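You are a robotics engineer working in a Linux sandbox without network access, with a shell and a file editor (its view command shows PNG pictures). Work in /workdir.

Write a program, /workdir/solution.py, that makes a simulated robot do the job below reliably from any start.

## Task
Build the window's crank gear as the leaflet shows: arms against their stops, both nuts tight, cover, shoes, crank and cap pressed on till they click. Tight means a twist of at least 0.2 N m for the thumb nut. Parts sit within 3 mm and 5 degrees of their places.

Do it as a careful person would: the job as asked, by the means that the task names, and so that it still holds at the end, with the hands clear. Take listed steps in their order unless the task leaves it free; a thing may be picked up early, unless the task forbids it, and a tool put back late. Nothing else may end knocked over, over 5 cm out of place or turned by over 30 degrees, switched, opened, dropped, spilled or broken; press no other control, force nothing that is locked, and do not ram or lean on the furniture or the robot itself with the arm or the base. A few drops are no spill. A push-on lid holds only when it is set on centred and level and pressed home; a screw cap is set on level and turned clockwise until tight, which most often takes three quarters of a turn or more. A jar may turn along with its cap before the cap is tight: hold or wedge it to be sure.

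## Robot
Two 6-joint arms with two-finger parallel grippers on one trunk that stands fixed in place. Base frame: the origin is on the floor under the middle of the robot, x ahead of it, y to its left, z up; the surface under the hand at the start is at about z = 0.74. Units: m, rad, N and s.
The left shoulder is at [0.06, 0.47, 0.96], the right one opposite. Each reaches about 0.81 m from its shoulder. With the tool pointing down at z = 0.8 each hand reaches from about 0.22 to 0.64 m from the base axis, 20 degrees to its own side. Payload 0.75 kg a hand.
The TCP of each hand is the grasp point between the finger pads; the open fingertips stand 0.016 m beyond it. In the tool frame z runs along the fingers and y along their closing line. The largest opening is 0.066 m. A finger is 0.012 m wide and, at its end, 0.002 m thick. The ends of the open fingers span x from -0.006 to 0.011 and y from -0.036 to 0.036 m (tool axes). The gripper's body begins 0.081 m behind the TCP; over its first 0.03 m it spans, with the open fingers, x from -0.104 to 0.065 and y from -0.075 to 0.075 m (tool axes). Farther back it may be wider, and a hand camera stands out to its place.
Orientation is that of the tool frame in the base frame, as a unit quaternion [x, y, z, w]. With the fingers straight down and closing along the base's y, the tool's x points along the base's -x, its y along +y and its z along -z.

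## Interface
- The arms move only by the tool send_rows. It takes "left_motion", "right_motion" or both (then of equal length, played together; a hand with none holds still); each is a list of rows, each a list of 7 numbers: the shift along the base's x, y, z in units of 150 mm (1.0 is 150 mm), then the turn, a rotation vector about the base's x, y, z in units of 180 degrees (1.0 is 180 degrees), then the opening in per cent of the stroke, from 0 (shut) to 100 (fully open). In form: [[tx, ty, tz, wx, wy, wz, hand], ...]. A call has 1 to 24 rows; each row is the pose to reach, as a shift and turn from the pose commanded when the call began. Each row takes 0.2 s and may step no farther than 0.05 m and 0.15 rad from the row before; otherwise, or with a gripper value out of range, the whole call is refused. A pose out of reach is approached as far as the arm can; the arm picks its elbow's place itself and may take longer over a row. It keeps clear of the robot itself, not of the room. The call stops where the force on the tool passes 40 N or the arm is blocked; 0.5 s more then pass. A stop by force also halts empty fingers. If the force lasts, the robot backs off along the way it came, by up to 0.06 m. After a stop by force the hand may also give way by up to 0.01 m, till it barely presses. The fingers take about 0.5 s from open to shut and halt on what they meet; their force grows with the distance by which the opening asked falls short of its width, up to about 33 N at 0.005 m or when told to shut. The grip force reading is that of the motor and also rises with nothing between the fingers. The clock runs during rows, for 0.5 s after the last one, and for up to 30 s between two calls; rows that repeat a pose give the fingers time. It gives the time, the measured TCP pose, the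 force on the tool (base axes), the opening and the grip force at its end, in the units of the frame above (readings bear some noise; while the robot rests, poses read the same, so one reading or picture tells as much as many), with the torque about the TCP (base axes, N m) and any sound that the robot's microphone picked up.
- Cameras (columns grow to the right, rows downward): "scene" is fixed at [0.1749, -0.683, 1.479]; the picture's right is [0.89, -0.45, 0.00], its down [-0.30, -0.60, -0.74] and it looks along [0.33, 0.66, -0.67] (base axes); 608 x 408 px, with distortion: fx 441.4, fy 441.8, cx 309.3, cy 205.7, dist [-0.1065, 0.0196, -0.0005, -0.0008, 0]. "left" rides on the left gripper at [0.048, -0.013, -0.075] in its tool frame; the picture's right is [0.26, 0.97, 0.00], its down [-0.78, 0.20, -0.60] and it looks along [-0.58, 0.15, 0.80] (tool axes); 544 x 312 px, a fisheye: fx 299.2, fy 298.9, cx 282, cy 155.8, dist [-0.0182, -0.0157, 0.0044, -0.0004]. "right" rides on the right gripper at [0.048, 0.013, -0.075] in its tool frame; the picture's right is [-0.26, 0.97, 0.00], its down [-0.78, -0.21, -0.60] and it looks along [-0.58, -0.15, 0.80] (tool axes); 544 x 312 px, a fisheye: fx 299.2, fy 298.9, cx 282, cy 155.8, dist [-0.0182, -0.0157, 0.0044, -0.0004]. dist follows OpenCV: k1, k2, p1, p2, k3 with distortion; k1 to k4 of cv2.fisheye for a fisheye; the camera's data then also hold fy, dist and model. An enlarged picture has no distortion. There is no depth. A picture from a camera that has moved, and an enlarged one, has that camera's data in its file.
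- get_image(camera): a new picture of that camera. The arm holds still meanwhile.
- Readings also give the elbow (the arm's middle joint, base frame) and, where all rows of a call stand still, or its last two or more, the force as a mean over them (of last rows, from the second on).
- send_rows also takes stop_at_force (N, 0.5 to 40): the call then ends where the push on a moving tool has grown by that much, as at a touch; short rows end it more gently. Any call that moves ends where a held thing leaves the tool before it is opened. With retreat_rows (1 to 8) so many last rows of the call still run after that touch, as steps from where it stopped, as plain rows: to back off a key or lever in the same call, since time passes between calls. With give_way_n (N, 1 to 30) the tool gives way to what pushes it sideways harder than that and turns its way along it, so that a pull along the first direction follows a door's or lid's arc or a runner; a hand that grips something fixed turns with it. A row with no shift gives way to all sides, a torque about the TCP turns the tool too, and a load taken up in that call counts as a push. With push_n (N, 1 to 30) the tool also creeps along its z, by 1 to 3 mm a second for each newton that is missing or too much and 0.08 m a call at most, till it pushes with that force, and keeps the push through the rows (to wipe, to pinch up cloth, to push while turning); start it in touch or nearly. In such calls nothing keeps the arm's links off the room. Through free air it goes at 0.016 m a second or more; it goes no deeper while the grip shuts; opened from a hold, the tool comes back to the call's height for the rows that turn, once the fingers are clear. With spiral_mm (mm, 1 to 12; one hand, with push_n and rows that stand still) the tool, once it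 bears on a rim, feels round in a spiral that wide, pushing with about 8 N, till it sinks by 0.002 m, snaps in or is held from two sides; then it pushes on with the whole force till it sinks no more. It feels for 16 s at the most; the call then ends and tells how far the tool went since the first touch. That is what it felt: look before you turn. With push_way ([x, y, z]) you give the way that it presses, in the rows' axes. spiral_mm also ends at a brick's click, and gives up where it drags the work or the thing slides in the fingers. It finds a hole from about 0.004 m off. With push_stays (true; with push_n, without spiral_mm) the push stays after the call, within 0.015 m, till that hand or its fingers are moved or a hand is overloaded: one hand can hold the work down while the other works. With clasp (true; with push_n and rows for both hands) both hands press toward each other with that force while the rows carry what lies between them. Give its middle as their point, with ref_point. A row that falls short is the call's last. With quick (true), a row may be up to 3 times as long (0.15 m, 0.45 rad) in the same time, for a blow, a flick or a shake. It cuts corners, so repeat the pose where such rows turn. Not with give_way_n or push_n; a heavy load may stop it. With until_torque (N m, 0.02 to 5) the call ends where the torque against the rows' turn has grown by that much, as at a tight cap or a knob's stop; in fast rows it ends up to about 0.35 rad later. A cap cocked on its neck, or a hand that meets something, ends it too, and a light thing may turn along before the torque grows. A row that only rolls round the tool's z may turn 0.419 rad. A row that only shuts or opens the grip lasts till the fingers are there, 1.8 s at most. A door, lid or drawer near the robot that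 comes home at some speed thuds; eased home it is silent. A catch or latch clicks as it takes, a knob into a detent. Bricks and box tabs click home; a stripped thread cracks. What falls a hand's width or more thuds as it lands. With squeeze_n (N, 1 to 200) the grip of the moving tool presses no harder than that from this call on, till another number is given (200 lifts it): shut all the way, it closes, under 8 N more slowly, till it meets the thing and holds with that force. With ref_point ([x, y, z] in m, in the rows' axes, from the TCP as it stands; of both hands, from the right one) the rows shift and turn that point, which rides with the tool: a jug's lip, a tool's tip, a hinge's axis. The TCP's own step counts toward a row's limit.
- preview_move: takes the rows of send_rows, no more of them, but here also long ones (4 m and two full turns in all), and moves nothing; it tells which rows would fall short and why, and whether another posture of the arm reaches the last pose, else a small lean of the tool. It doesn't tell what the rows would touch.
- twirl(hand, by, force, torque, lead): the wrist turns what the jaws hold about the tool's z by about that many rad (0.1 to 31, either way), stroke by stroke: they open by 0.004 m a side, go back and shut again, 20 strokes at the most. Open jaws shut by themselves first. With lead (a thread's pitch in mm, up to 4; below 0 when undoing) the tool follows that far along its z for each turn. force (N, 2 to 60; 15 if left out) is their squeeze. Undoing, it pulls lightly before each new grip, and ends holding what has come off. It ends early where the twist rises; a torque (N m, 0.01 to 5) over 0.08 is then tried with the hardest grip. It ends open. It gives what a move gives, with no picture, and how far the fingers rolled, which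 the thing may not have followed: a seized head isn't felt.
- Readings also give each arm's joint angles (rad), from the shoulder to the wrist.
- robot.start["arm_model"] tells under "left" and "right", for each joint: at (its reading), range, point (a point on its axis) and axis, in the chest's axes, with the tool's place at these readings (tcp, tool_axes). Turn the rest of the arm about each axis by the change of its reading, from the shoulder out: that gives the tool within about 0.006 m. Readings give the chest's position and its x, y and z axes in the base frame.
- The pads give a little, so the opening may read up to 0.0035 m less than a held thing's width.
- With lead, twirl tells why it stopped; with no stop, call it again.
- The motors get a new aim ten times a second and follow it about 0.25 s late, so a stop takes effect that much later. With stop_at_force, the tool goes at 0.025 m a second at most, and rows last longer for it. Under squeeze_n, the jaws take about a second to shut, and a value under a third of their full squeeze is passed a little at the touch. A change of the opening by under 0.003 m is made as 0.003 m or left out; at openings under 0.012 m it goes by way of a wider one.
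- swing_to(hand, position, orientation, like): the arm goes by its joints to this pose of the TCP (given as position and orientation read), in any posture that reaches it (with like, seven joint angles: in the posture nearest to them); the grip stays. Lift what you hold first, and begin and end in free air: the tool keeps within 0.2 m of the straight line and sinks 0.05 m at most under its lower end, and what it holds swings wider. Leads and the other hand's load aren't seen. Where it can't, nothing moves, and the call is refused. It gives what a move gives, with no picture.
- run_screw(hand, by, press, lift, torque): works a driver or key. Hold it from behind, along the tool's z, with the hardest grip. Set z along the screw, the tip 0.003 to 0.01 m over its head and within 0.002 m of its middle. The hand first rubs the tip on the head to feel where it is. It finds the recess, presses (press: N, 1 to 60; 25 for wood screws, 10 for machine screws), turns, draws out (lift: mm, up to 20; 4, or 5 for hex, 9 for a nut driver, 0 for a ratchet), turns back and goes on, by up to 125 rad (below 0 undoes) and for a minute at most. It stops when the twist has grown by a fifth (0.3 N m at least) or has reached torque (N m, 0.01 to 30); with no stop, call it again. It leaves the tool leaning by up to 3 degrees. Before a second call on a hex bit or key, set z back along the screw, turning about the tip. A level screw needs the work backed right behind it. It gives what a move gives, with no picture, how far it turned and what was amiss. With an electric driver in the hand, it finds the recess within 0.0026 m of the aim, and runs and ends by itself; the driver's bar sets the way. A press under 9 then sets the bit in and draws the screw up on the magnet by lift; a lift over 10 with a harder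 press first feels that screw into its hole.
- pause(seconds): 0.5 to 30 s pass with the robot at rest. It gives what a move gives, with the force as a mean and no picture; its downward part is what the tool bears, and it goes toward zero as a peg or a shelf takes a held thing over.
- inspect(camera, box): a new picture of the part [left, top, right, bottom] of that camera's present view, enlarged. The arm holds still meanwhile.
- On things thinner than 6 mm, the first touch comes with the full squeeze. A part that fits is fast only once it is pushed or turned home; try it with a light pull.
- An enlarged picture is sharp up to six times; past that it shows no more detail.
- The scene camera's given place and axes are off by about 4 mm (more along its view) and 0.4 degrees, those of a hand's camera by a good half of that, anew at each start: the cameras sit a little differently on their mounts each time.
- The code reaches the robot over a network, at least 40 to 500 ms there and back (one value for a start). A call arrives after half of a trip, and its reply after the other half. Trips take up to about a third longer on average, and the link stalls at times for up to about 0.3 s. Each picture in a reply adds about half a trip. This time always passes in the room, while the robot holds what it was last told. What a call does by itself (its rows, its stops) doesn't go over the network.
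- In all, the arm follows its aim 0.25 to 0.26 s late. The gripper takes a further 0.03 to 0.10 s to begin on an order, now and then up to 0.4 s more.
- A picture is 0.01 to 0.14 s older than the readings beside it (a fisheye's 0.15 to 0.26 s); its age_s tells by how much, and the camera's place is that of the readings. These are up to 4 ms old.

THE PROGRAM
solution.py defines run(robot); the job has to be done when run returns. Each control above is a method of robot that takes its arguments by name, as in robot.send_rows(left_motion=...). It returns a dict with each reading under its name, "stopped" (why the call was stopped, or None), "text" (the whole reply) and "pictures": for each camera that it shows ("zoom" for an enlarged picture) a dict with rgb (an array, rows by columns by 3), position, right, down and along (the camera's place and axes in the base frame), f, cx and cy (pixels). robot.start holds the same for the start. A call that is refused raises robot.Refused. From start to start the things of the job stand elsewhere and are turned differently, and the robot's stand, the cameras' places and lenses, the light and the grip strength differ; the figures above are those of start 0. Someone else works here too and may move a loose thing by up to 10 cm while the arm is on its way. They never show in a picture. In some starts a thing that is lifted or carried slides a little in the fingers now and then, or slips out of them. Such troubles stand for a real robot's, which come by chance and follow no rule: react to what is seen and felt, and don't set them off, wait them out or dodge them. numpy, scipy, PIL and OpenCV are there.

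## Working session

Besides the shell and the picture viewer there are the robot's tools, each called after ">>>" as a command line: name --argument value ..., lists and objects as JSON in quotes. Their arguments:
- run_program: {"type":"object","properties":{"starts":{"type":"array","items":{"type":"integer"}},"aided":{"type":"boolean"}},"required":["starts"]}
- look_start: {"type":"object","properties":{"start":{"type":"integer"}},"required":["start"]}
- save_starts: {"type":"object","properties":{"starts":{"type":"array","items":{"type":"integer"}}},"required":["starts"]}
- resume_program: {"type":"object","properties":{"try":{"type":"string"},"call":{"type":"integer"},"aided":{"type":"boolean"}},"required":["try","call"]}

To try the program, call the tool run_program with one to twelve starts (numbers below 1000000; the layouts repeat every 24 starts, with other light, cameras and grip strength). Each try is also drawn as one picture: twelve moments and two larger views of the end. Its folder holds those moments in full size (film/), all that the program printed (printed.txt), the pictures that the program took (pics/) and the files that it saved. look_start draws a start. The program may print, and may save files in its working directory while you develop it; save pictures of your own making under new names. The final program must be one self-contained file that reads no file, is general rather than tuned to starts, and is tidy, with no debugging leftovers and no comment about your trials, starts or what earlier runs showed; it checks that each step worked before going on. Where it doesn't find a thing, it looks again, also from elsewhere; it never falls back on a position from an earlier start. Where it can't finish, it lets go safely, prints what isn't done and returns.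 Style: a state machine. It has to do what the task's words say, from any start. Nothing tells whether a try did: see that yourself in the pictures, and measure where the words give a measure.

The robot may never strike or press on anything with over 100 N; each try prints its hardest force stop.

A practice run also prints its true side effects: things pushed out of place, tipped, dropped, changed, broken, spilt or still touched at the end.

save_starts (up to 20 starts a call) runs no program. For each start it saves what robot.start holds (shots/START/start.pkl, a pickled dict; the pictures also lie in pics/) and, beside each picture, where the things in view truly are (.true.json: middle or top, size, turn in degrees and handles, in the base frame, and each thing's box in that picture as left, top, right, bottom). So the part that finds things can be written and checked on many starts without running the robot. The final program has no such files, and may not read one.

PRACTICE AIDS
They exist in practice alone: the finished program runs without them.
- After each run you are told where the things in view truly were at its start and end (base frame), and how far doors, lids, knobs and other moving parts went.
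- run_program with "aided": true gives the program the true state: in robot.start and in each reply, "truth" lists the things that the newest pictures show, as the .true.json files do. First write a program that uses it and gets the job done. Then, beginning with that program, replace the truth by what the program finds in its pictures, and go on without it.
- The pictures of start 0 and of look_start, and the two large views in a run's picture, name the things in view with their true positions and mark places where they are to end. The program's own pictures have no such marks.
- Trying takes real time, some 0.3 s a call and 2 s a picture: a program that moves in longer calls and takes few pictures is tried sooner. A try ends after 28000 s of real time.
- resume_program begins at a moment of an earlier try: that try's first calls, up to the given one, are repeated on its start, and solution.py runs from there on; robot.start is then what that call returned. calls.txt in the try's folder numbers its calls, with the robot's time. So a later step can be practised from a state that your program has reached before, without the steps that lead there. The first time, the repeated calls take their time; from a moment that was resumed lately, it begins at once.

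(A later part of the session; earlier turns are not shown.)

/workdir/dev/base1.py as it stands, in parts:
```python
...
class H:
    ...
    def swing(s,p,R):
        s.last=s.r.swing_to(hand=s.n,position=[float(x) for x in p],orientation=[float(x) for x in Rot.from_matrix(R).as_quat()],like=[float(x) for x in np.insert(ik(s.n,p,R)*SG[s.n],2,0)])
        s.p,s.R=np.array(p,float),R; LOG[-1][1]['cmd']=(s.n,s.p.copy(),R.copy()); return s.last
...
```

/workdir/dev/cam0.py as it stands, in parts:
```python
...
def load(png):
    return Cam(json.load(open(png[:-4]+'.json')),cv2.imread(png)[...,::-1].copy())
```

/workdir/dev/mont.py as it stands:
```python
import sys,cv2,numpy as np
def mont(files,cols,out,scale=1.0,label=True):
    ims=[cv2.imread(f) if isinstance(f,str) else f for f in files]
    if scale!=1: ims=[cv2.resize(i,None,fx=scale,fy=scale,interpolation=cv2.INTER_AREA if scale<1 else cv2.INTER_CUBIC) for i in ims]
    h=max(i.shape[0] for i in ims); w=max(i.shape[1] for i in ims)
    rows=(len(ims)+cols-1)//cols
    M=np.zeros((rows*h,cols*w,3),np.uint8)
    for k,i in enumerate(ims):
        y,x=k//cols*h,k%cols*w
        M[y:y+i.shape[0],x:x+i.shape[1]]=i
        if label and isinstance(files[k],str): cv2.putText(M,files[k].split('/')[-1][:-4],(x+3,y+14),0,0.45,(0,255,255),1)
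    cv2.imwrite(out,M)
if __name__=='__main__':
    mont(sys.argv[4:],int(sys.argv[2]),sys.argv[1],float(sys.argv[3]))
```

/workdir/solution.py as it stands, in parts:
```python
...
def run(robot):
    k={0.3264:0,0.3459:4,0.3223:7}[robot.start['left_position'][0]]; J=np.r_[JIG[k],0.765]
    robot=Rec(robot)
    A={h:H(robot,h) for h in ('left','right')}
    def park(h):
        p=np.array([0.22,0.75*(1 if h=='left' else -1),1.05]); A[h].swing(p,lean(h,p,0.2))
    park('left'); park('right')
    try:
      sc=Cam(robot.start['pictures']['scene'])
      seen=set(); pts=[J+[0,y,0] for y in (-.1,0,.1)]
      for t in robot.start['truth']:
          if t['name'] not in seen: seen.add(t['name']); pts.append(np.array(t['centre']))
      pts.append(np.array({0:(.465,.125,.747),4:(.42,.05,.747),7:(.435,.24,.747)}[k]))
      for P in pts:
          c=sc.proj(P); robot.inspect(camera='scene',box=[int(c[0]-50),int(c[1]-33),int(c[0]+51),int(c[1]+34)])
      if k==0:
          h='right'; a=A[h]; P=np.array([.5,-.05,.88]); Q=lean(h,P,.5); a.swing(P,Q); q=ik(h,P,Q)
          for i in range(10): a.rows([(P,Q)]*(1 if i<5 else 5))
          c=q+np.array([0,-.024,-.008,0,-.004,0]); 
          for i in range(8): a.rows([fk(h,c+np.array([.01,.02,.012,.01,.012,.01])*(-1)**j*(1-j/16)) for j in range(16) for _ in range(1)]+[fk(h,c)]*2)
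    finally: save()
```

View /tmp/m.png

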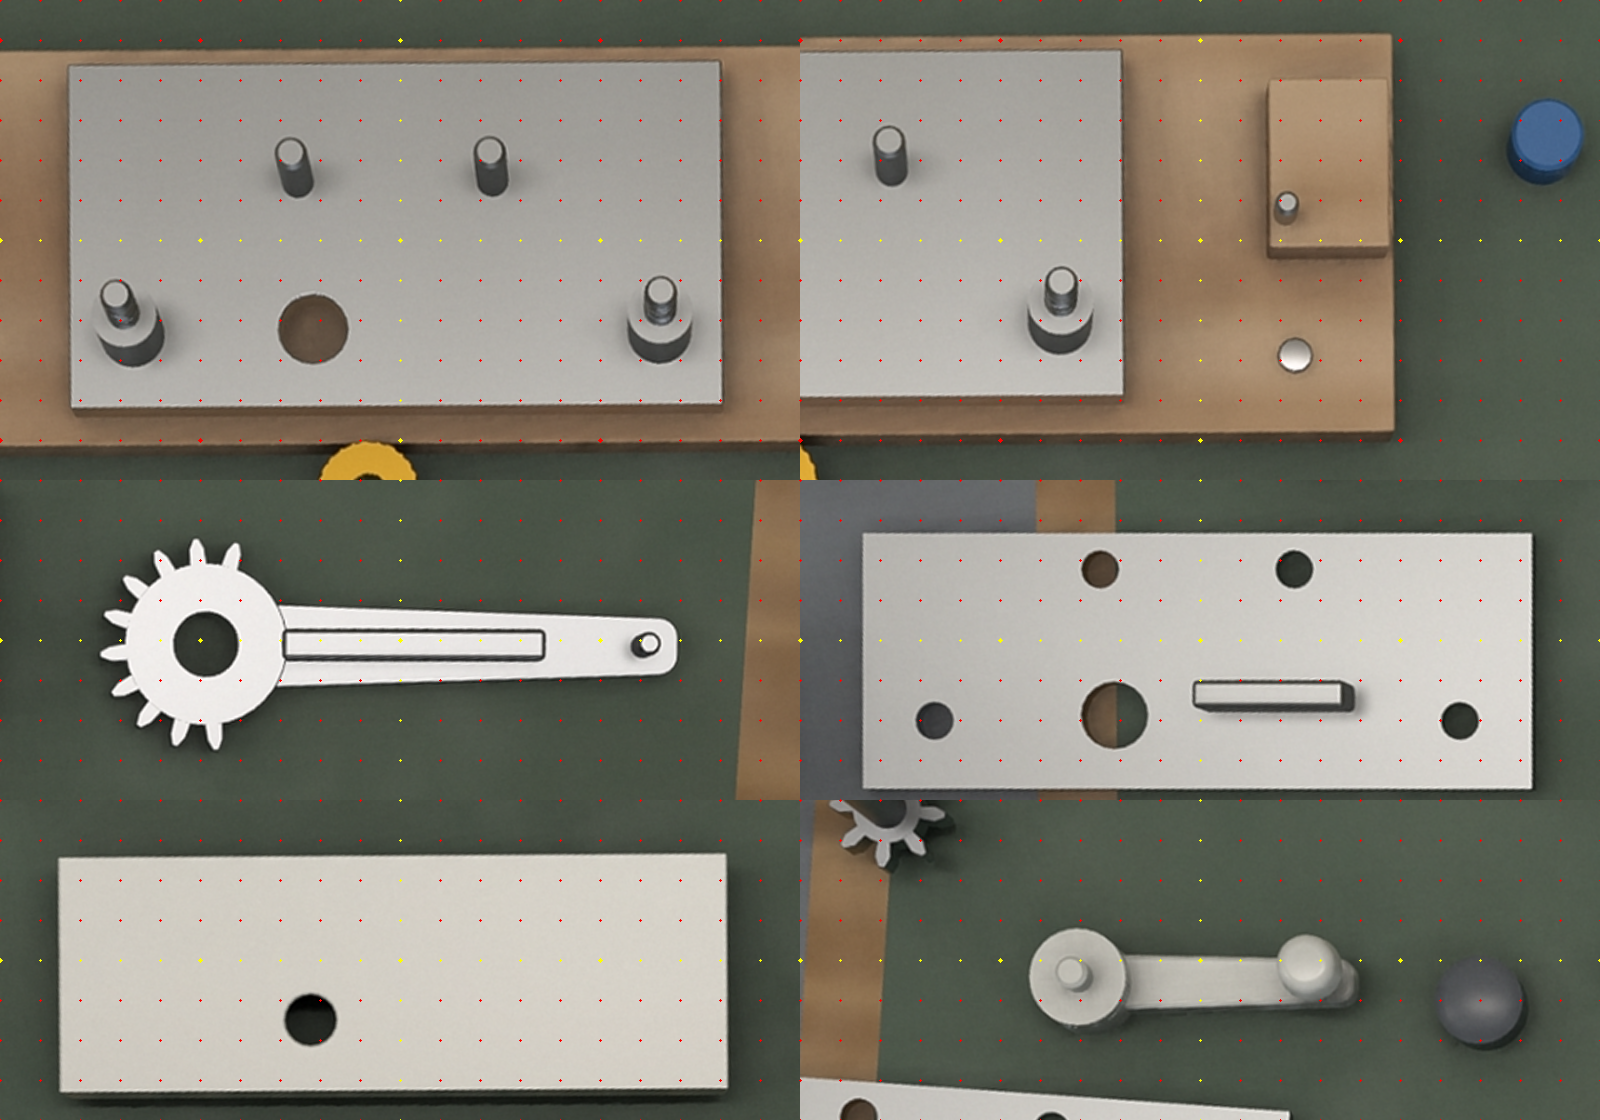

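View /tmp/m2.png

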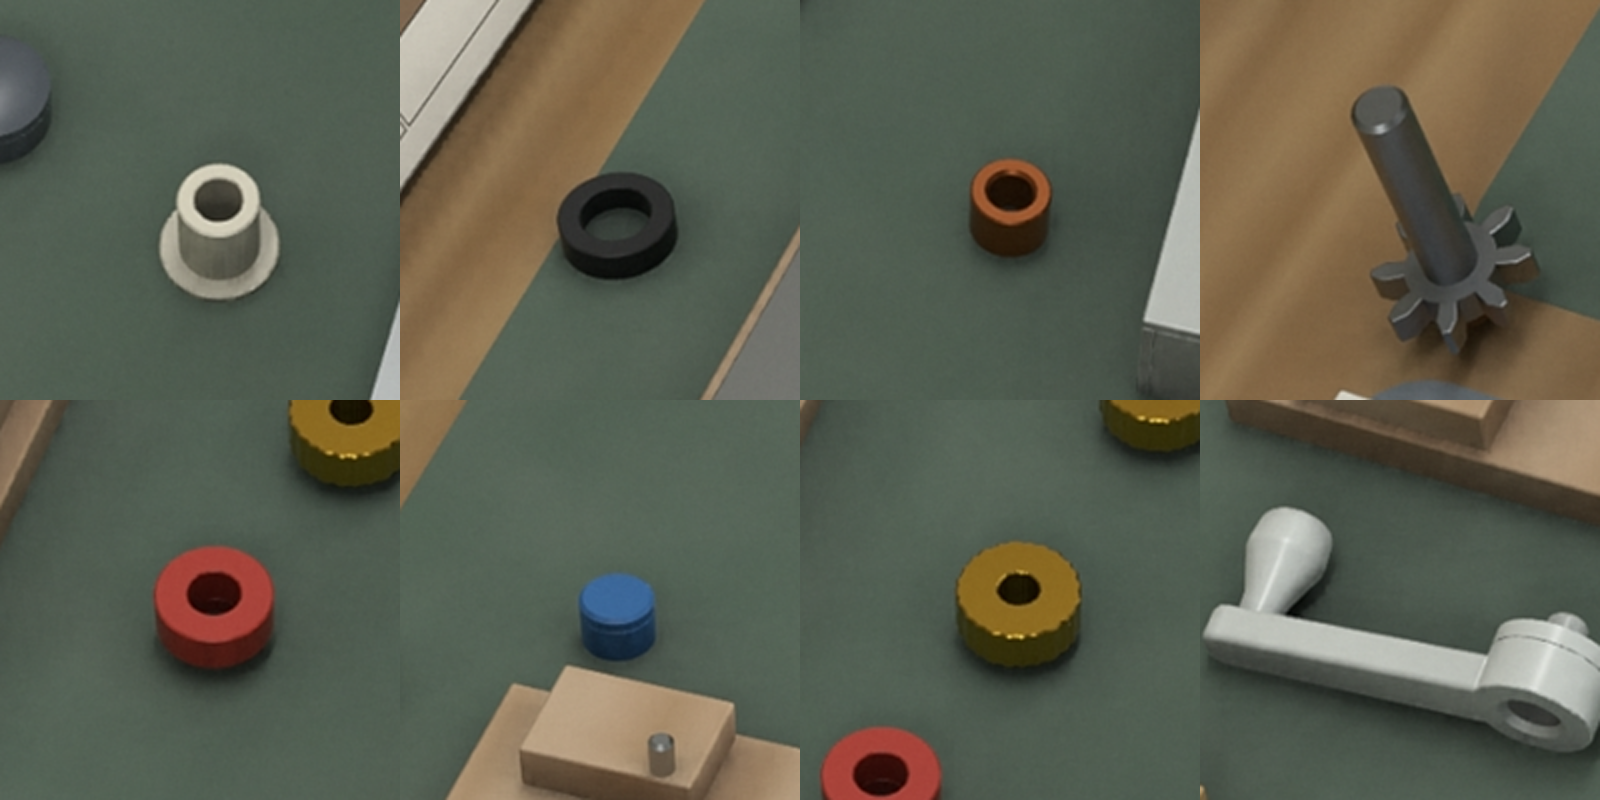

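```bash
mkdir -p /workdir/src; cd /workdir; cat > src/a_head.py <<'EOF'
"""Builds the window crank gear of the leaflet with two arms."""
import itertools

import cv2
import numpy as np
from scipy.spatial import ConvexHull
from scipy.spatial.transform import Rotation

MM = 1e-3
TABLE = 0.74
UP = np.array([0.0, 0.0, 1.0])


# ---------------------------------------------------------------- frames

def rot_x(a):
    c, s = np.cos(a), np.sin(a)
    return np.array([[1, 0, 0], [0, c, -s], [0, s, c]])


def rot_y(a):
    c, s = np.cos(a), np.sin(a)
    return np.array([[c, 0, s], [0, 1, 0], [-s, 0, c]])


def rot_z(a):
    c, s = np.cos(a), np.sin(a)
    return np.array([[c, -s, 0], [s, c, 0], [0, 0, 1]])


def rot(vector):
    return cv2.Rodrigues(np.asarray(vector, float))[0]


def rotvec(matrix):
    return Rotation.from_matrix(matrix).as_rotvec()


def frame(place=(0, 0, 0), axes=None):
    T = np.eye(4)
    T[:3, 3] = place
    if axes is not None:
        T[:3, :3] = axes
    return T


def inverse(T):
    return frame(-T[:3, :3].T @ T[:3, 3], T[:3, :3].T)


def carry(T, points):
    return np.asarray(points, float) @ T[:3, :3].T + T[:3, 3]


def nudged(T, twist):
    """T shifted by twist[:3] and turned about its own origin by twist[3:], in its parent's axes."""
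    return frame(T[:3, 3] + twist[:3], rot(twist[3:]) @ T[:3, :3])


def gap(A, B):
    """The twist that takes B to A."""
    return np.r_[A[:3, 3] - B[:3, 3], rotvec(A[:3, :3] @ B[:3, :3].T)]


def raised(T, height):
    return frame(T[:3, 3] + UP * height, T[:3, :3])


def yaw_of(T):
    return np.arctan2(T[1, 0], T[0, 0])


def wrap(angle, period=2 * np.pi):
    return (angle + period / 2) % period - period / 2


def norm(v):
    return np.linalg.norm(v, axis=-1)


def unit(v):
    return v / (norm(v)[..., None] + 1e-12)
EOF
cat > src/b_solids.py <<'EOF'


# ---------------------------------------------------------------- solids

SPACING = 1.37 * MM


def spread(length, least=1):
    count = max(least, int(length / SPACING + 0.5))
    return (np.arange(count) + 0.5) / count


def circle_edge(x, y, z, radius):
    a = 2 * np.pi * spread(2 * np.pi * radius, 16)
    c, s, zero = np.cos(a), np.sin(a), 0 * a
    return np.c_[x + radius * c, y + radius * s, z + zero], np.c_[-s, c, zero]


def line_edge(a, b):
    a, b = np.asarray(a, float), np.asarray(b, float)
    t = spread(norm(b - a))[:, None]
    return a + t * (b - a), unit(b - a) + 0 * t


def corner_angles(outline):
    d = unit(np.roll(outline, -1, 0) - outline)
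    return np.arccos(np.clip((d * np.roll(d, 1, 0)).sum(1), -1, 1))


class Profile:
    """Signed distance to a flat outline with round holes, kept as a grid."""

    def __init__(self, outline, holes=()):
        self.outline, self.holes, self.grid = outline, holes, None

    def draw(self):
        self.low = self.outline.min(0) - 6 * MM
        span = self.outline.max(0) + 6 * MM - self.low
        self.cell = max(0.1 * MM, np.sqrt(span.prod() / 3e5))
        mask = np.zeros((span / self.cell).astype(int)[::-1] + 1, np.uint8)
        cv2.fillPoly(mask, [np.round((self.outline - self.low) / self.cell * 16).astype(np.int32)], 1, shift=4)
        for x, y, r in self.holes:
            centre = np.round((np.array([x, y]) - self.low) / self.cell * 16).astype(int)
            cv2.circle(mask, tuple(map(int, centre)), int(r / self.cell * 16), 0, -1, shift=4)
        outside, inside = (cv2.distanceTransform(m, cv2.DIST_L2, 5) for m in (1 - mask, mask))
        self.grid = (outside - np.maximum(inside - 1, 0)) * self.cell

    def distance(self, u, v):
        if self.grid is None:
            self.draw()
        i, j = (v - self.low[1]) / self.cell, (u - self.low[0]) / self.cell
        ci, cj = np.clip(i, 0, self.grid.shape[0] - 1), np.clip(j, 0, self.grid.shape[1] - 1)
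        return self.grid[(ci + 0.5).astype(int), (cj + 0.5).astype(int)] + np.hypot(i - ci, j - cj) * self.cell


class Prism:
    """An outline (mm) with round holes, drawn out along z."""

    def __init__(self, outline, z0, z1, holes=()):
        self.outline = np.array(outline, float) * MM
        self.z0, self.z1, self.holes = z0 * MM, z1 * MM, np.array(holes, float).reshape(-1, 3) * MM
        self.low, self.high = np.r_[self.outline.min(0), self.z0], np.r_[self.outline.max(0), self.z1]
        self.profile = Profile(self.outline, self.holes)
        edges = []
        for a, b, bend in zip(self.outline, np.roll(self.outline, -1, 0), corner_angles(self.outline)):
            edges += [line_edge([*a, z], [*b, z]) for z in (self.z0, self.z1)]
            if bend > 1.2 and z1 - z0 > 3:
                edges.append(line_edge([*a, self.z0], [*a, self.z1]))
        edges += [circle_edge(x, y, z, r) for x, y, r in self.holes for z in (self.z0, self.z1)]
        self.creases = [np.vstack(e) for e in zip(*edges)]

    def distance(self, X):
        a = self.profile.distance(X[..., 0], X[..., 1])
        b = np.maximum(self.z0 - X[..., 2], X[..., 2] - self.z1)
        return np.minimum(np.maximum(a, b), 0) + np.hypot(np.maximum(a, 0), np.maximum(b, 0))

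    def edges(self, eye):
        return self.creases


class Lathe:
    """A section of (radius, z) corners (mm), turned about an upright axis."""

    def __init__(self, section, x=0, y=0):
        self.section, self.centre = np.array(section, float) * MM, np.array([x, y, 0]) * MM
        r, z = self.section.T
        self.low = self.centre + [-r.max(), -r.max(), z.min()]
        self.high = self.centre + [r.max(), r.max(), z.max()]
        self.profile = Profile(np.c_[np.where(r > 0, r, -r.max()), z])
        edges = [circle_edge(*self.centre[:2], b, a)
                 for a, b, bend in zip(r, z, corner_angles(self.section)) if a > 0 and bend > 0.6]
        self.creases = [np.vstack(e) for e in zip(*edges)]

    def distance(self, X):
        return self.profile.distance(np.hypot(X[..., 0] - self.centre[0], X[..., 1] - self.centre[1]), X[..., 2])

    def edges(self, eye):
        """Creases, and the lines along which the walls turn away from the eye."""
        edges, eye = [self.creases], eye - self.centre
        away, bearing = np.hypot(*eye[:2]), np.arctan2(eye[1], eye[0])
        for (r0, z0), (r1, z1) in zip(self.section[:-1], self.section[1:]):
            if z1 - z0 > 0.9 * MM:
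                cosine = (r0 + (r1 - r0) / (z1 - z0) * (eye[2] - z0)) / (away + 1e-9)
                for side in (1, -1) if abs(cosine) < 0.95 else ():
                    a = bearing + side * np.arccos(cosine)
                    out = np.array([np.cos(a), np.sin(a), 0])
                    edges.append(line_edge(self.centre + r0 * out + z0 * UP, self.centre + r1 * out + z1 * UP))
        return [np.vstack(e) for e in zip(*edges)]


class Hull:
    """A convex body that hides things but is not itself looked for."""

    def __init__(self, corners):
        corners = np.array(corners, float)
        self.planes, self.low, self.high = ConvexHull(corners).equations, corners.min(0), corners.max(0)

    def distance(self, X):
        return (X @ self.planes[:, :3].T + self.planes[:, 3]).max(-1)


class Shape:
    def __init__(self, *solids):
        self.solids = solids
        self.low, self.high = np.min([s.low for s in solids], 0), np.max([s.high for s in solids], 0)
        self.middle = (self.low + self.high) / 2
        self.radius = norm(self.high - self.middle)

    def distance(self, X):
        return np.min([s.distance(X) for s in self.solids], 0)

    def edges(self, eye):
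        return [np.vstack(e) for e in zip(*(s.edges(eye) for s in self.solids))]

    def hides(self, X, eye):
        """Which of the points X this shape hides from the eye, all in its own frame."""
        way = eye - X
        way[np.abs(way) < 1e-9] = 1e-9
        hidden = np.zeros(len(X), bool)
        for solid in self.solids:
            a, b = (solid.low - X) / way, (solid.high - X) / way
            near, far = np.maximum(np.minimum(a, b).max(1), 0), np.minimum(np.maximum(a, b).min(1), 1)
            hit = np.flatnonzero((far >= near) & ~hidden)
            if len(hit):
                t = near[hit, None] + (far - near)[hit, None] * np.linspace(0, 1, 20) ** 1.5
                hidden[hit] = solid.distance(X[hit, None] + t[..., None] * way[hit, None]).min(1) < -0.12 * MM
        return hidden


def box(x0, x1, y0, y1):
    return [(x0, y0), (x1, y0), (x1, y1), (x0, y1)]


def rod(radius, z0, z1, chamfer=0):
    top = [(radius, z1 - chamfer), (radius - chamfer, z1)] if chamfer else [(radius, z1)]
    return [(0, z0), (radius, z0), *top, (0, z1)]


def tube(inner, outer, z0, z1):
    return [(inner, z0), (outer, z0), (outer, z1), (inner, z1)]


def tooth(angle, flank):
    """The outline of a gear tooth whose flank is given as (radius, half width) corners."""
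    corners = [(r, -w, 0) for r, w in flank] + [(r, w, 0) for r, w in flank[::-1]]
    return [tuple(c[:2]) for c in np.array(corners) @ rot_z(np.radians(angle)).T]


def arc(radius, first, last, count):
    return [(radius * np.cos(a), radius * np.sin(a)) for a in np.radians(np.linspace(first, last, count))]
EOF
cat > src/d_camera.py <<'EOF'


# ---------------------------------------------------------------- pictures

class View:
    """One picture with its lens; pose is the camera's frame (right, down, along) in the base frame."""

    def __init__(self, picture):
        self.rgb = np.ascontiguousarray(picture["rgb"])
        u, _, v = np.linalg.svd(np.array([picture[k] for k in ("right", "down", "along")], float).T)
        self.pose = frame(picture["position"], u @ v)
        self.focal = np.array([picture["f"], picture.get("fy", picture["f"])])
        self.centre = np.array([picture["cx"], picture["cy"]])
        self.model, self.dist = picture.get("model"), picture.get("dist")
        self.size = np.array(self.rgb.shape[1::-1])
        self.tones = cv2.GaussianBlur(np.sqrt(self.rgb.astype(np.float32) + 12) * 16, (0, 0), 0.6)
        self.blockers = []

    def pixels(self, X):
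        """Pixels of points given in the camera's frame."""
        k = self.dist
        if self.model == "fisheye":
            r = np.hypot(X[..., 0], X[..., 1]) + 1e-12
            t = np.minimum(np.arctan2(r, X[..., 2]), 1.5)
            s = t * t
            flat = X[..., :2] * (t * (1 + s * (k[0] + s * (k[1] + s * (k[2] + s * k[3])))) / r)[..., None]
        else:
            flat = X[..., :2] / np.maximum(X[..., 2:], 1e-4)
            if self.model is not None:
                x, y = flat[..., 0], flat[..., 1]
                s = np.minimum(x * x + y * y, 1.5)
                gain = 1 + s * (k[0] + s * (k[1] + s * k[4]))
                flat = np.stack([x * gain + 2 * k[2] * x * y + k[3] * (s + 2 * x * x),
                                 y * gain + 2 * k[3] * x * y + k[2] * (s + 2 * y * y)], -1)
        return flat * self.focal + self.centre

    def project(self, X):
        return self.pixels(carry(inverse(self.pose), X))

    def shows(self, pixels, border=3):
        return ((pixels > border) & (pixels < self.size - 1 - border)).all(-1)

    def hidden(self, X, bodies):
        """Which base-frame points lie behind one of the (shape, pose) bodies or the hand's own fingers."""
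        hidden, eye = np.zeros(len(X), bool), self.pose[:3, 3]
        way = unit(X - eye)
        for shape, pose in [*bodies, *((s, self.pose @ T) for s, T in self.blockers)]:
            middle = carry(pose, shape.middle) - eye
            near = np.flatnonzero((norm(np.cross(way, middle)) < shape.radius) & ~hidden)
            if len(near):
                back = inverse(pose)
                hidden[near] = shape.hides(carry(back, X[near]), carry(back, eye))
        return hidden

    def outline(self, shape, pose, others=(), most=500):
        """The shape's visible edge points and their tangents, in its own frame."""
        P, T = shape.edges(carry(inverse(pose), self.pose[:3, 3]))
        X = carry(pose, P)
        keep = np.flatnonzero(self.shows(self.project(X)))
        keep = keep[~self.hidden(X[keep], [(shape, pose), *others])]
        if len(keep) > most:
            keep = keep[np.linspace(0, len(keep) - 1, most).astype(int)]
        return P[keep], T[keep]

    def trace(self, seen, P, T):
        """Pixels and picture normals of edge points; seen is the shape's frame in the camera's."""
        pixels = self.pixels(carry(seen, P))
        along = unit(self.pixels(carry(seen, P + 1e-4 * T)) - pixels)
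        return pixels, np.stack([along[..., 1], -along[..., 0]], -1)

    def steps(self, pixels, normals, reach):
        """Colour steps along each normal: their offsets (px) and strengths, the four strongest."""
        s = np.arange(-reach - 1.5, reach + 1.6, 0.5)
        along = np.c_[-normals[:, 1], normals[:, 0]]
        strip = sum(sample(self.tones, (pixels + k * along)[:, None] + s[:, None] * normals[:, None])
                    for k in (-1, 0, 1)) / 3
        slope = norm(strip[:, 2:] - strip[:, :-2]) / np.sqrt(3)
        a, b, c = slope[:, :-2], slope[:, 1:-1], slope[:, 2:]
        strength = np.where((b > a) & (b >= c), b, 0)
        offset = s[2:-2] + 0.25 * (a - c) / np.minimum(a - 2 * b + c, -1e-6)
        best = np.argsort(-strength * np.exp(-0.5 * (s[2:-2] / reach) ** 2), 1)[:, :4]
        return np.take_along_axis(offset, best, 1), np.take_along_axis(strength, best, 1)


def sample(image, pixels):
    pixels = np.asarray(pixels, np.float32)
    return cv2.remap(image, pixels[..., 0], pixels[..., 1], cv2.INTER_LINEAR, borderMode=cv2.BORDER_REPLICATE)


def match_steps(offsets, strengths, moved, width):
    """For edge points that have moved along their normals: what is left to go, and a weight."""
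    rest = offsets - moved[:, None]
    faith = strengths ** 2 / (strengths ** 2 + 3.5 ** 2)
    fit = faith * np.exp(-0.5 * np.minimum(rest / width, 9) ** 2)
    best = np.argmax(fit * (strengths + 1e-3) ** 0.5, 1)[:, None]
    return np.take_along_axis(rest, best, 1)[:, 0], np.take_along_axis(fit, best, 1)[:, 0]
EOF
cat > dev/lib.py <<'EOF'
import glob,json,pickle,os,sys,time
ROOT='/workdir'
def source(skip=()): return ''.join(open(f).read() for f in sorted(glob.glob(ROOT+'/src/*.py')) if os.path.basename(f)[0] not in skip)
for _f in sorted(glob.glob(ROOT+'/src/*.py')): exec(compile(open(_f).read(),_f,'exec'))
from mont import mont
def loadview(png):
    d=json.load(open(png[:-4]+'.json')); d['rgb']=cv2.imread(png)[...,::-1]; return View(d)
def draw(view,items,scale=2,crop=None,gamma=0.8):
    im=cv2.resize((255*(view.rgb[...,::-1]/255.)**gamma).astype(np.uint8),None,fx=scale,fy=scale,interpolation=cv2.INTER_CUBIC)
    cols=[(0,0,255),(0,255,0),(255,0,255),(0,255,255),(255,255,0)]
    for k,(s,T) in enumerate(items):
        P,_=view.outline(s,T,[b for b in items if b[1] is not T],3000)
        for u in view.project(carry(T,P)): cv2.circle(im,tuple(int(round(x)) for x in ((u+.5)*scale-.5)*4),2,cols[k%5],-1,shift=2)
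    if crop is not None:
        c=(view.project(crop[0])*scale).astype(int); w,h=crop[1:]; im=cv2.getRectSubPix(im,(w,h),(float(c[0]),float(c[1])))
    return im
np.set_printoptions(precision=2,suppress=True,linewidth=170)
EOF
cat > dev/dims.py <<'EOF'
from lib import *
D=dict(
jig=dict(bx=150,by0=-52,by1=48,bz=12,px=82,py0=-43,py1=43,pz=20,pinx=24.4,piny=14,pinr=4,pinz=44,hx=-20.3,hy=-23,hr=8.7,qx=66,qy=-24,qr=8,qz=40,tr=4,tz=58,kx0=119,kx1=149,ky0=-7,ky1=35,kz=22,sx=123,sy=1.5,sr=3,sz=30,wx=126,wy=-33,wr=4.3),
bearing=dict(ri=4.6,ro=7.7,h=12),
bushing=dict(ri=4.4,ro=7,rf=10,hf=1.5,h=17.5),
ring=dict(ri=7.7,ro=12.5,h=8),
collar=dict(ri=5.3,ro=11,z0=4,h=14),
nut=dict(ri=4.2,ro=12,z0=4,h=14),
shoe=dict(ro=9,h=13,c=1),
cap=dict(ro=11,h1=8,h=12,r2=7),
spindle=dict(r=5,h=72,z0=12,z1=20,root=8,tip=14.6,wt=.7,wm=1.8,wr=1.8,rm=12),
arm=dict(root=20.25,tip=26.6,wt=.7,wm=1.8,wr=1.9,rm=24,hole=8.2,t=8,bt=4,w0=10,w1=7,end=119,r0=20,r1=85,rw=3.8,rz=8,px=110,pr=3,pz=13,ph=5.6),
plate=dict(x=84,y0=-41,y1=23,t=4,pinx=24.4,piny=14,pr=4.7,hx=-20.3,hy=-23,hr=8.3,qx=66,qy=-24,qr=4.7,r0=2,r1=40,ry0=-22,ry1=-16,rz=17),
cover=dict(x=84,y0=-41,y1=18,h=24,hx=-20.3,hy=-23,hr=6.5),
crank=dict(r=12,h=16,sr=4,sh=21,w0=7,w1=6,end=68,az0=2,az1=9,kx=60,k0=4,k1=8,kz=23,kh=30))
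FIXED={('jig','piny'),('plate','piny'),('cover','hx'),('cover','hy')}
class Ob(dict): __getattr__=dict.__getitem__
def build(kind,d):
    d=Ob(d)
    if kind=='jig':
        S=[Prism(box(-d.bx,d.bx,d.by0,d.by1),0,d.bz),Prism(box(-d.px,d.px,d.py0,d.py1),d.bz,d.pz,[(d.hx,d.hy,d.hr)])]
        for s in (1,-1):
            S+=[Lathe(rod(d.pinr,d.pz,d.pinz,.8),s*d.pinx,d.piny),Lathe(rod(d.qr,d.pz,d.qz),s*d.qx,d.qy),Lathe(rod(d.tr,d.qz,d.tz,.8),s*d.qx,d.qy),
                Prism(box(*sorted([s*d.kx0,s*d.kx1]),d.ky0,d.ky1),d.bz,d.kz),Lathe(rod(d.sr,d.kz,d.sz,.6),s*d.sx,d.sy),Lathe(rod(d.wr,d.bz,d.bz+.8),s*d.wx,d.wy)]
        return Shape(*S)
    if kind in('bearing','ring'): return Shape(Lathe(tube(d.ri,d.ro,0,d.h)))
    if kind=='bushing': return Shape(Lathe([(d.ri,0),(d.rf,0),(d.rf,d.hf),(d.ro,d.hf),(d.ro,d.h),(d.ri,d.h)]))
    if kind in('collar','nut'): return Shape(Lathe(tube(d.ri,d.ro,d.z0,d.h)))
    if kind=='shoe': return Shape(Lathe(rod(d.ro,0,d.h,d.c)))
    if kind=='cap': return Shape(Lathe([(0,0),(d.ro,0),(d.ro,d.h1),(d.r2,d.h-.8),(0,d.h)]))
    if kind=='spindle':
        fl=[(np.sqrt(d.root**2-d.wr**2),d.wr),(d.rm,d.wm),(d.tip,d.wt)]
        return Shape(Lathe(rod(d.r,d.z1,d.h,1)),Lathe(rod(4,0,d.z0)),Prism(sum([tooth(45*k,fl) for k in range(8)],[]),d.z0,d.z1))
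    if kind=='arm':
        fl=[(np.sqrt(d.root**2-d.wr**2),d.wr),(d.rm,d.wm),(d.tip,d.wt)]
        gear=sum([tooth(180+d.ph+22.5*k,fl) for k in range(-5,5)],[])+arc(d.root,290,420,14)
        bar=[(17,-d.w0),(d.end-5,-d.w1),(d.end-1.5,1.5-d.w1),(d.end,5-d.w1),(d.end,d.w1-5),(d.end-1.5,d.w1-1.5),(d.end-5,d.w1),(17,d.w0)]
        return Shape(Prism(gear,0,d.t,[(0,0,d.hole)]),Prism(bar,0,d.bt),Prism(box(d.r0,d.r1,-d.rw,d.rw),d.bt,d.rz),Lathe(rod(d.pr,d.bt,d.pz,.6),d.px,0))
    if kind=='plate':
        return Shape(Prism(box(-d.x,d.x,d.y0,d.y1),0,d.t,[(d.hx,d.hy,d.hr)]+[(s*d.pinx,d.piny,d.pr) for s in(1,-1)]+[(s*d.qx,d.qy,d.qr) for s in(1,-1)]),Prism(box(d.r0,d.r1,d.ry0,d.ry1),d.t,d.rz))
    if kind=='cover': return Shape(Prism(box(-d.x,d.x,d.y0,d.y1),0,d.h-2),Prism(box(-d.x,d.x,d.y0,d.y1),d.h-2,d.h,[(d.hx,d.hy,d.hr)])) if 0 else Shape(Prism(box(-d.x,d.x,d.y0,d.y1),0,d.h,[(d.hx,d.hy,d.hr)]))
    if kind=='crank':
        return Shape(Lathe(rod(d.r,0,d.h)),Lathe(rod(d.sr,d.h,d.sh)),Prism([(9,-d.w0),(d.end,-d.w1),(d.end,d.w1),(9,d.w0)],d.az0,d.az1),
                     Lathe([(0,d.az1),(d.k0,d.az1),(d.k1,d.kz),(d.k1-.7,d.kz+(d.kh-d.kz)*.45),(d.k1-2.8,d.kh-1),(0,d.kh)],d.kx,0))
NAMES={'pivot bushing':'bushing','toothed window arm':'arm','spacer ring':'ring','bronze foot bearing':'bearing','pinion spindle':'spindle','gear top plate':'plate','spindle collar':'collar','track shoe':'shoe','thumb nut':'nut','gear cover':'cover','spare window crank':'crank'}
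EOF
cat > dev/fitdims.py <<'EOF'
from dims import *
import scipy.sparse as sp, scipy.sparse.linalg as spl
JIG={0:(0.5325,-0.036),4:(0.535,-0.087),7:(0.535,0.067)}; CAP={0:(.465,.125),4:(.42,.05),7:(.435,.24)}
def coarse(v,items,R=30):
    t=cv2.GaussianBlur(v.tones,(0,0),1.); gx,gy=cv2.Sobel(t,-1,1,0)/8,cv2.Sobel(t,-1,0,1)/8
    a,b,c=(gx*gx).mean(2),(gx*gy).mean(2),(gy*gy).mean(2); f=np.dstack([(a-c),2*b])/(a+c+6)[...,None]
    U=[];N=[]
    for s,T in items:
        P,Tn=v.outline(s,T,(),300); u,n=v.trace(inverse(v.pose)@T,P,Tn); U.append(u);N.append(n)
    u=np.vstack(U);n=np.vstack(N); w=np.c_[n[:,0]**2-n[:,1]**2,2*n[:,0]*n[:,1]]
    g=np.stack(np.meshgrid(np.arange(-R,R+1),np.arange(-R,R+1)),-1).reshape(-1,2)
    sc=(sample(f,u[None]+g[:,None])*w).sum(-1).mean(1); return g[sc.argmax()],sc.max()
if __name__=='__main__':
  S={k:build(k,d) for k,d in D.items()}; W={}
  for s in (0,4,7):
    L=pickle.load(open(f'{ROOT}/runs/008_start{s}/log.pkl','rb')); V=[View(r['pictures']['zoom']) for n,k,r in L if n=='inspect']
    items=[]
    for t in L[0][2]['truth']:
        k=NAMES[t['name']]
        if t['tilt']: continue
        R=rot_z(np.radians(t['yaw'])); m=S[k].middle*[1,1,0]; items.append([k,frame(np.r_[t['centre'][:2],TABLE]-R@m,R),np.array(t['centre'][:2])])
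    G=[];A=[]
    for v in V:
        it=[(S[k],T) for k,T,_ in items if k not in('spindle','crank') and v.shows(v.project(T[:3,3]))]
        if it: G.append(coarse(v,it)[0])
    g=np.median(G,0); print(s,g)
    T0=V[0].pose.copy(); Tc=T0@frame(axes=rot([g[1]/V[0].focal[0],-g[0]/V[0].focal[0],0]))
    for v in V: v.pose=Tc
    for k,T,vs in (('jig',frame([*JIG[s],TABLE],rot_z(-np.pi/2)),V[1]),('cap',frame([*CAP[s],TABLE]),V[-1])):
        g,sc=coarse(vs,[(S[k],T)],45); J=np.array([(vs.project(T[:3,3]+e*1e-3)-vs.project(T[:3,3]))/1e-3 for e in np.eye(3)[:2]]).T
        T[:2,3]+=np.linalg.solve(J,g); items.append([k,T,None]); print(k,T[:2,3]*1e3,sc)
    W[s]=dict(V=V,items=items,cam=Tc,cam0=T0)
  keys=[(k,p) for k in D for p in D[k] if (k,p) not in FIXED]; D0={k:dict(d) for k,d in D.items()}
  for it,width in enumerate([4,4,3,3,2,2,1.5,1.5,1,1,.8,.8]):
    S={k:build(k,d) for k,d in D.items()}; Sp={(k,p):build(k,{**D[k],p:D[k][p]+1e-4}) for k,p in keys}
    n=len(keys)+sum(6+3*len(w['items']) for w in W.values()); H=np.zeros((n,n)); b=np.zeros(n); o=len(keys); tot=[]
    for i,(k,p) in enumerate(keys): H[i,i]+=1/1.5**2; b[i]+=(D0[k][p]-D[k][p])/1.5**2
    for s,w in W.items():
        w['o']=o; eye=w['cam'][:3,3]; sg=np.array([6e-3]*3+[.012]*3); H[o:o+6,o:o+6]+=np.diag(sg**-2.); b[o:o+6]+=gap(w['cam0'],w['cam'])/sg**2
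        for j,(k,T,c) in enumerate(w['items']):
            oo=o+6+3*j; H[oo:oo+3,oo:oo+3]+=np.diag([1e4,1e4,100 if k in('jig','arm','plate','cover','crank','spindle') else 1e9])
            if c is not None and k not in('arm','crank'): H[oo:oo+2,oo:oo+2]+=np.eye(2)/3e-4**2; b[oo:oo+2]+=(c-carry(T,S[k].middle)[:2])/3e-4**2
            e=carry(inverse(T),eye); P,Tn=S[k].edges(e); X=carry(T,P); w['V'][0].pose=w['cam']
            vis=~w['V'][0].hidden(X,[(S[a],B) for a,B,_ in w['items']])
            ki=[i for i,kk in enumerate(keys) if kk[0]==k]; dP=[]
            for i in ki:
                Q=Sp[keys[i]].edges(e)[0]; dP.append((Q-P)/1e-4@T[:3,:3].T if Q.shape==P.shape else 0*P)
            dP+=[-a+0*X for a in np.eye(3)]+[-np.cross(a,X-eye) for a in np.eye(3)]+[np.eye(3)[0]+0*X,np.eye(3)[1]+0*X,np.cross(UP,X-T[:3,3])]
            idx=ki+list(range(o,o+6))+list(range(oo,oo+3)); dP=np.array(dP); cnt=np.zeros(len(P))
            for v in w['V']:
                v.pose=w['cam']; u,nn=v.trace(inverse(v.pose)@T,P,Tn); m=vis&v.shows(u,8)&(cnt<2); cnt+=m
                if m.sum()<5: continue
                G=np.stack([((v.project(X[m]+a*1e-5)-u[m])*nn[m]).sum(1)/1e-5 for a in np.eye(3)],1)
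                J=(dP[:,m]*G).sum(-1).T; r,wt=match_steps(*v.steps(u[m],nn[m],2.5*width),np.zeros(m.sum()),width); tot+=list(wt); wt=wt/.7**2
                H[np.ix_(idx,idx)]+=J.T@(J*wt[:,None]); b[idx]+=J.T@(r*wt)
        o+=6+3*len(w['items'])
    x=np.linalg.solve(H,b); print(it,np.mean(tot))
    for i,(k,p) in enumerate(keys): D[k][p]+=x[i]
    for w in W.values():
        o=w['o']; w['cam']=nudged(w['cam'],x[o:o+6])
        for j,itx in enumerate(w['items']): d=x[o+6+3*j:o+9+3*j]; itx[1]=nudged(itx[1],np.r_[d[:2],0,0,0,d[2]])
  for k in D: print(k,' '.join(f'{p}={v:.2f}' for p,v in D[k].items()))
  for s,w in W.items(): print(s,gap(w['cam'],w['cam0'])*1e3,[(T[:2,3]*1e3,np.degrees(yaw_of(T))) for k,T,_ in w['items'] if k=='jig'])
  pickle.dump((D,{s:(w['cam'],w['items']) for s,w in W.items()}),open(ROOT+'/dev/dims.pkl','wb'))
  S={k:build(k,d) for k,d in D.items()}; w=W[0]
  for v in w['V']: v.pose=w['cam']
  mont([draw(w['V'][i],[(S[k],T) for k,T,_ in w['items']],1.5) for i in (1,2,4,9)],2,'/tmp/m.png')
EOF
cd dev; time python3 fitdims.py
```

```text
0 [-21.  -6.]
jig [540.68 -38.24] 0.4952963603875116
cap [476.03 126.02] 0.5235875569561073
4 [-7.   7.5]
jig [540.03 -87.91] 0.5353906071888609
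cap [420.71  45.5 ] 0.5551255749531908
7 [7. 9.]
jig [540.79  60.66] 0.5078004840838638
cap [439.06 231.44] 0.5064309673101494
0 0.7760447552258203
1 0.8713243984706688
2 0.8658825020812734
3 0.8706874934055823
4 0.8482039743039641
5 0.8599126768032322
6 0.8434332602687866
7 0.8486748244250137
8 0.8170793423773063
9 0.8214141330809198
10 0.7928656480314612
11 0.795698272731416
jig bx=149.97 by0=-49.10 by1=50.63 bz=11.05 px=81.74 py0=-41.96 py1=43.73 pz=21.09 pinx=24.40 piny=14.00 pinr=3.91 pinz=44.57 hx=-20.81 hy=-22.78 hr=8.68 qx=66.00 qy=-24.04 qr=7.94 qz=40.25 tr=3.90 tz=57.12 kx0=118.21 kx1=147.79 ky0=-5.81 ky1=35.52 kz=22.51 sx=122.02 sy=2.19 sr=2.86 sz=31.95 wx=125.08 wy=-29.53 wr=4.07
bearing ri=5.10 ro=7.73 h=11.43
bushing ri=4.38 ro=7.44 rf=11.03 hf=0.16 h=15.72
ring ri=8.08 ro=12.97 h=6.96
collar ri=5.46 ro=11.83 z0=3.97 h=12.68
nut ri=4.38 ro=12.59 z0=2.68 h=12.43
shoe ro=8.92 h=11.53 c=-0.03
cap ro=10.87 h1=9.62 h=12.00 r2=7.00
spindle r=4.91 h=71.19 z0=16.90 z1=16.95 root=8.58 tip=14.48 wt=0.69 wm=1.91 wr=1.60 rm=12.00
arm root=20.26 tip=26.43 wt=0.66 wm=1.84 wr=2.09 rm=23.95 hole=8.11 t=7.50 bt=3.51 w0=10.13 w1=6.96 end=119.38 r0=19.53 r1=84.56 rw=3.82 rz=8.87 px=110.05 pr=2.84 pz=12.52 ph=5.65
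plate x=84.54 y0=-41.36 y1=23.16 t=0.03 pinx=24.54 piny=14.00 pr=4.64 hx=-20.92 hy=-22.83 hr=8.36 qx=66.34 qy=-24.20 qr=4.63 r0=2.46 r1=39.47 ry0=-21.91 ry1=-15.50 rz=12.91
cover x=83.97 y0=-40.86 y1=18.09 h=23.29 hx=-20.30 hy=-23.00 hr=6.28
crank r=12.00 h=11.53 sr=4.02 sh=17.68 w0=6.79 w1=5.67 end=67.87 az0=4.51 az1=4.61 kx=60.94 k0=2.58 k1=9.35 kz=21.78 kh=28.58
0 [ 3.97  1.27 -3.69 -4.01 -2.85 -2.25] [(array([538.85, -39.53]), np.float64(-89.93964090149844))]
4 [ 4.23 -3.7   4.74  1.8   1.97 -5.53] [(array([539.08, -89.15]), np.float64(-89.97268388306775))]
7 [-2.11 -2.19 -1.08 -0.21 -7.75 -0.41] [(array([538.99,  61.23]), np.float64(-90.01917118926032))]
real	0m13.308s
user	0m17.258s
sys	0m0.465s
```

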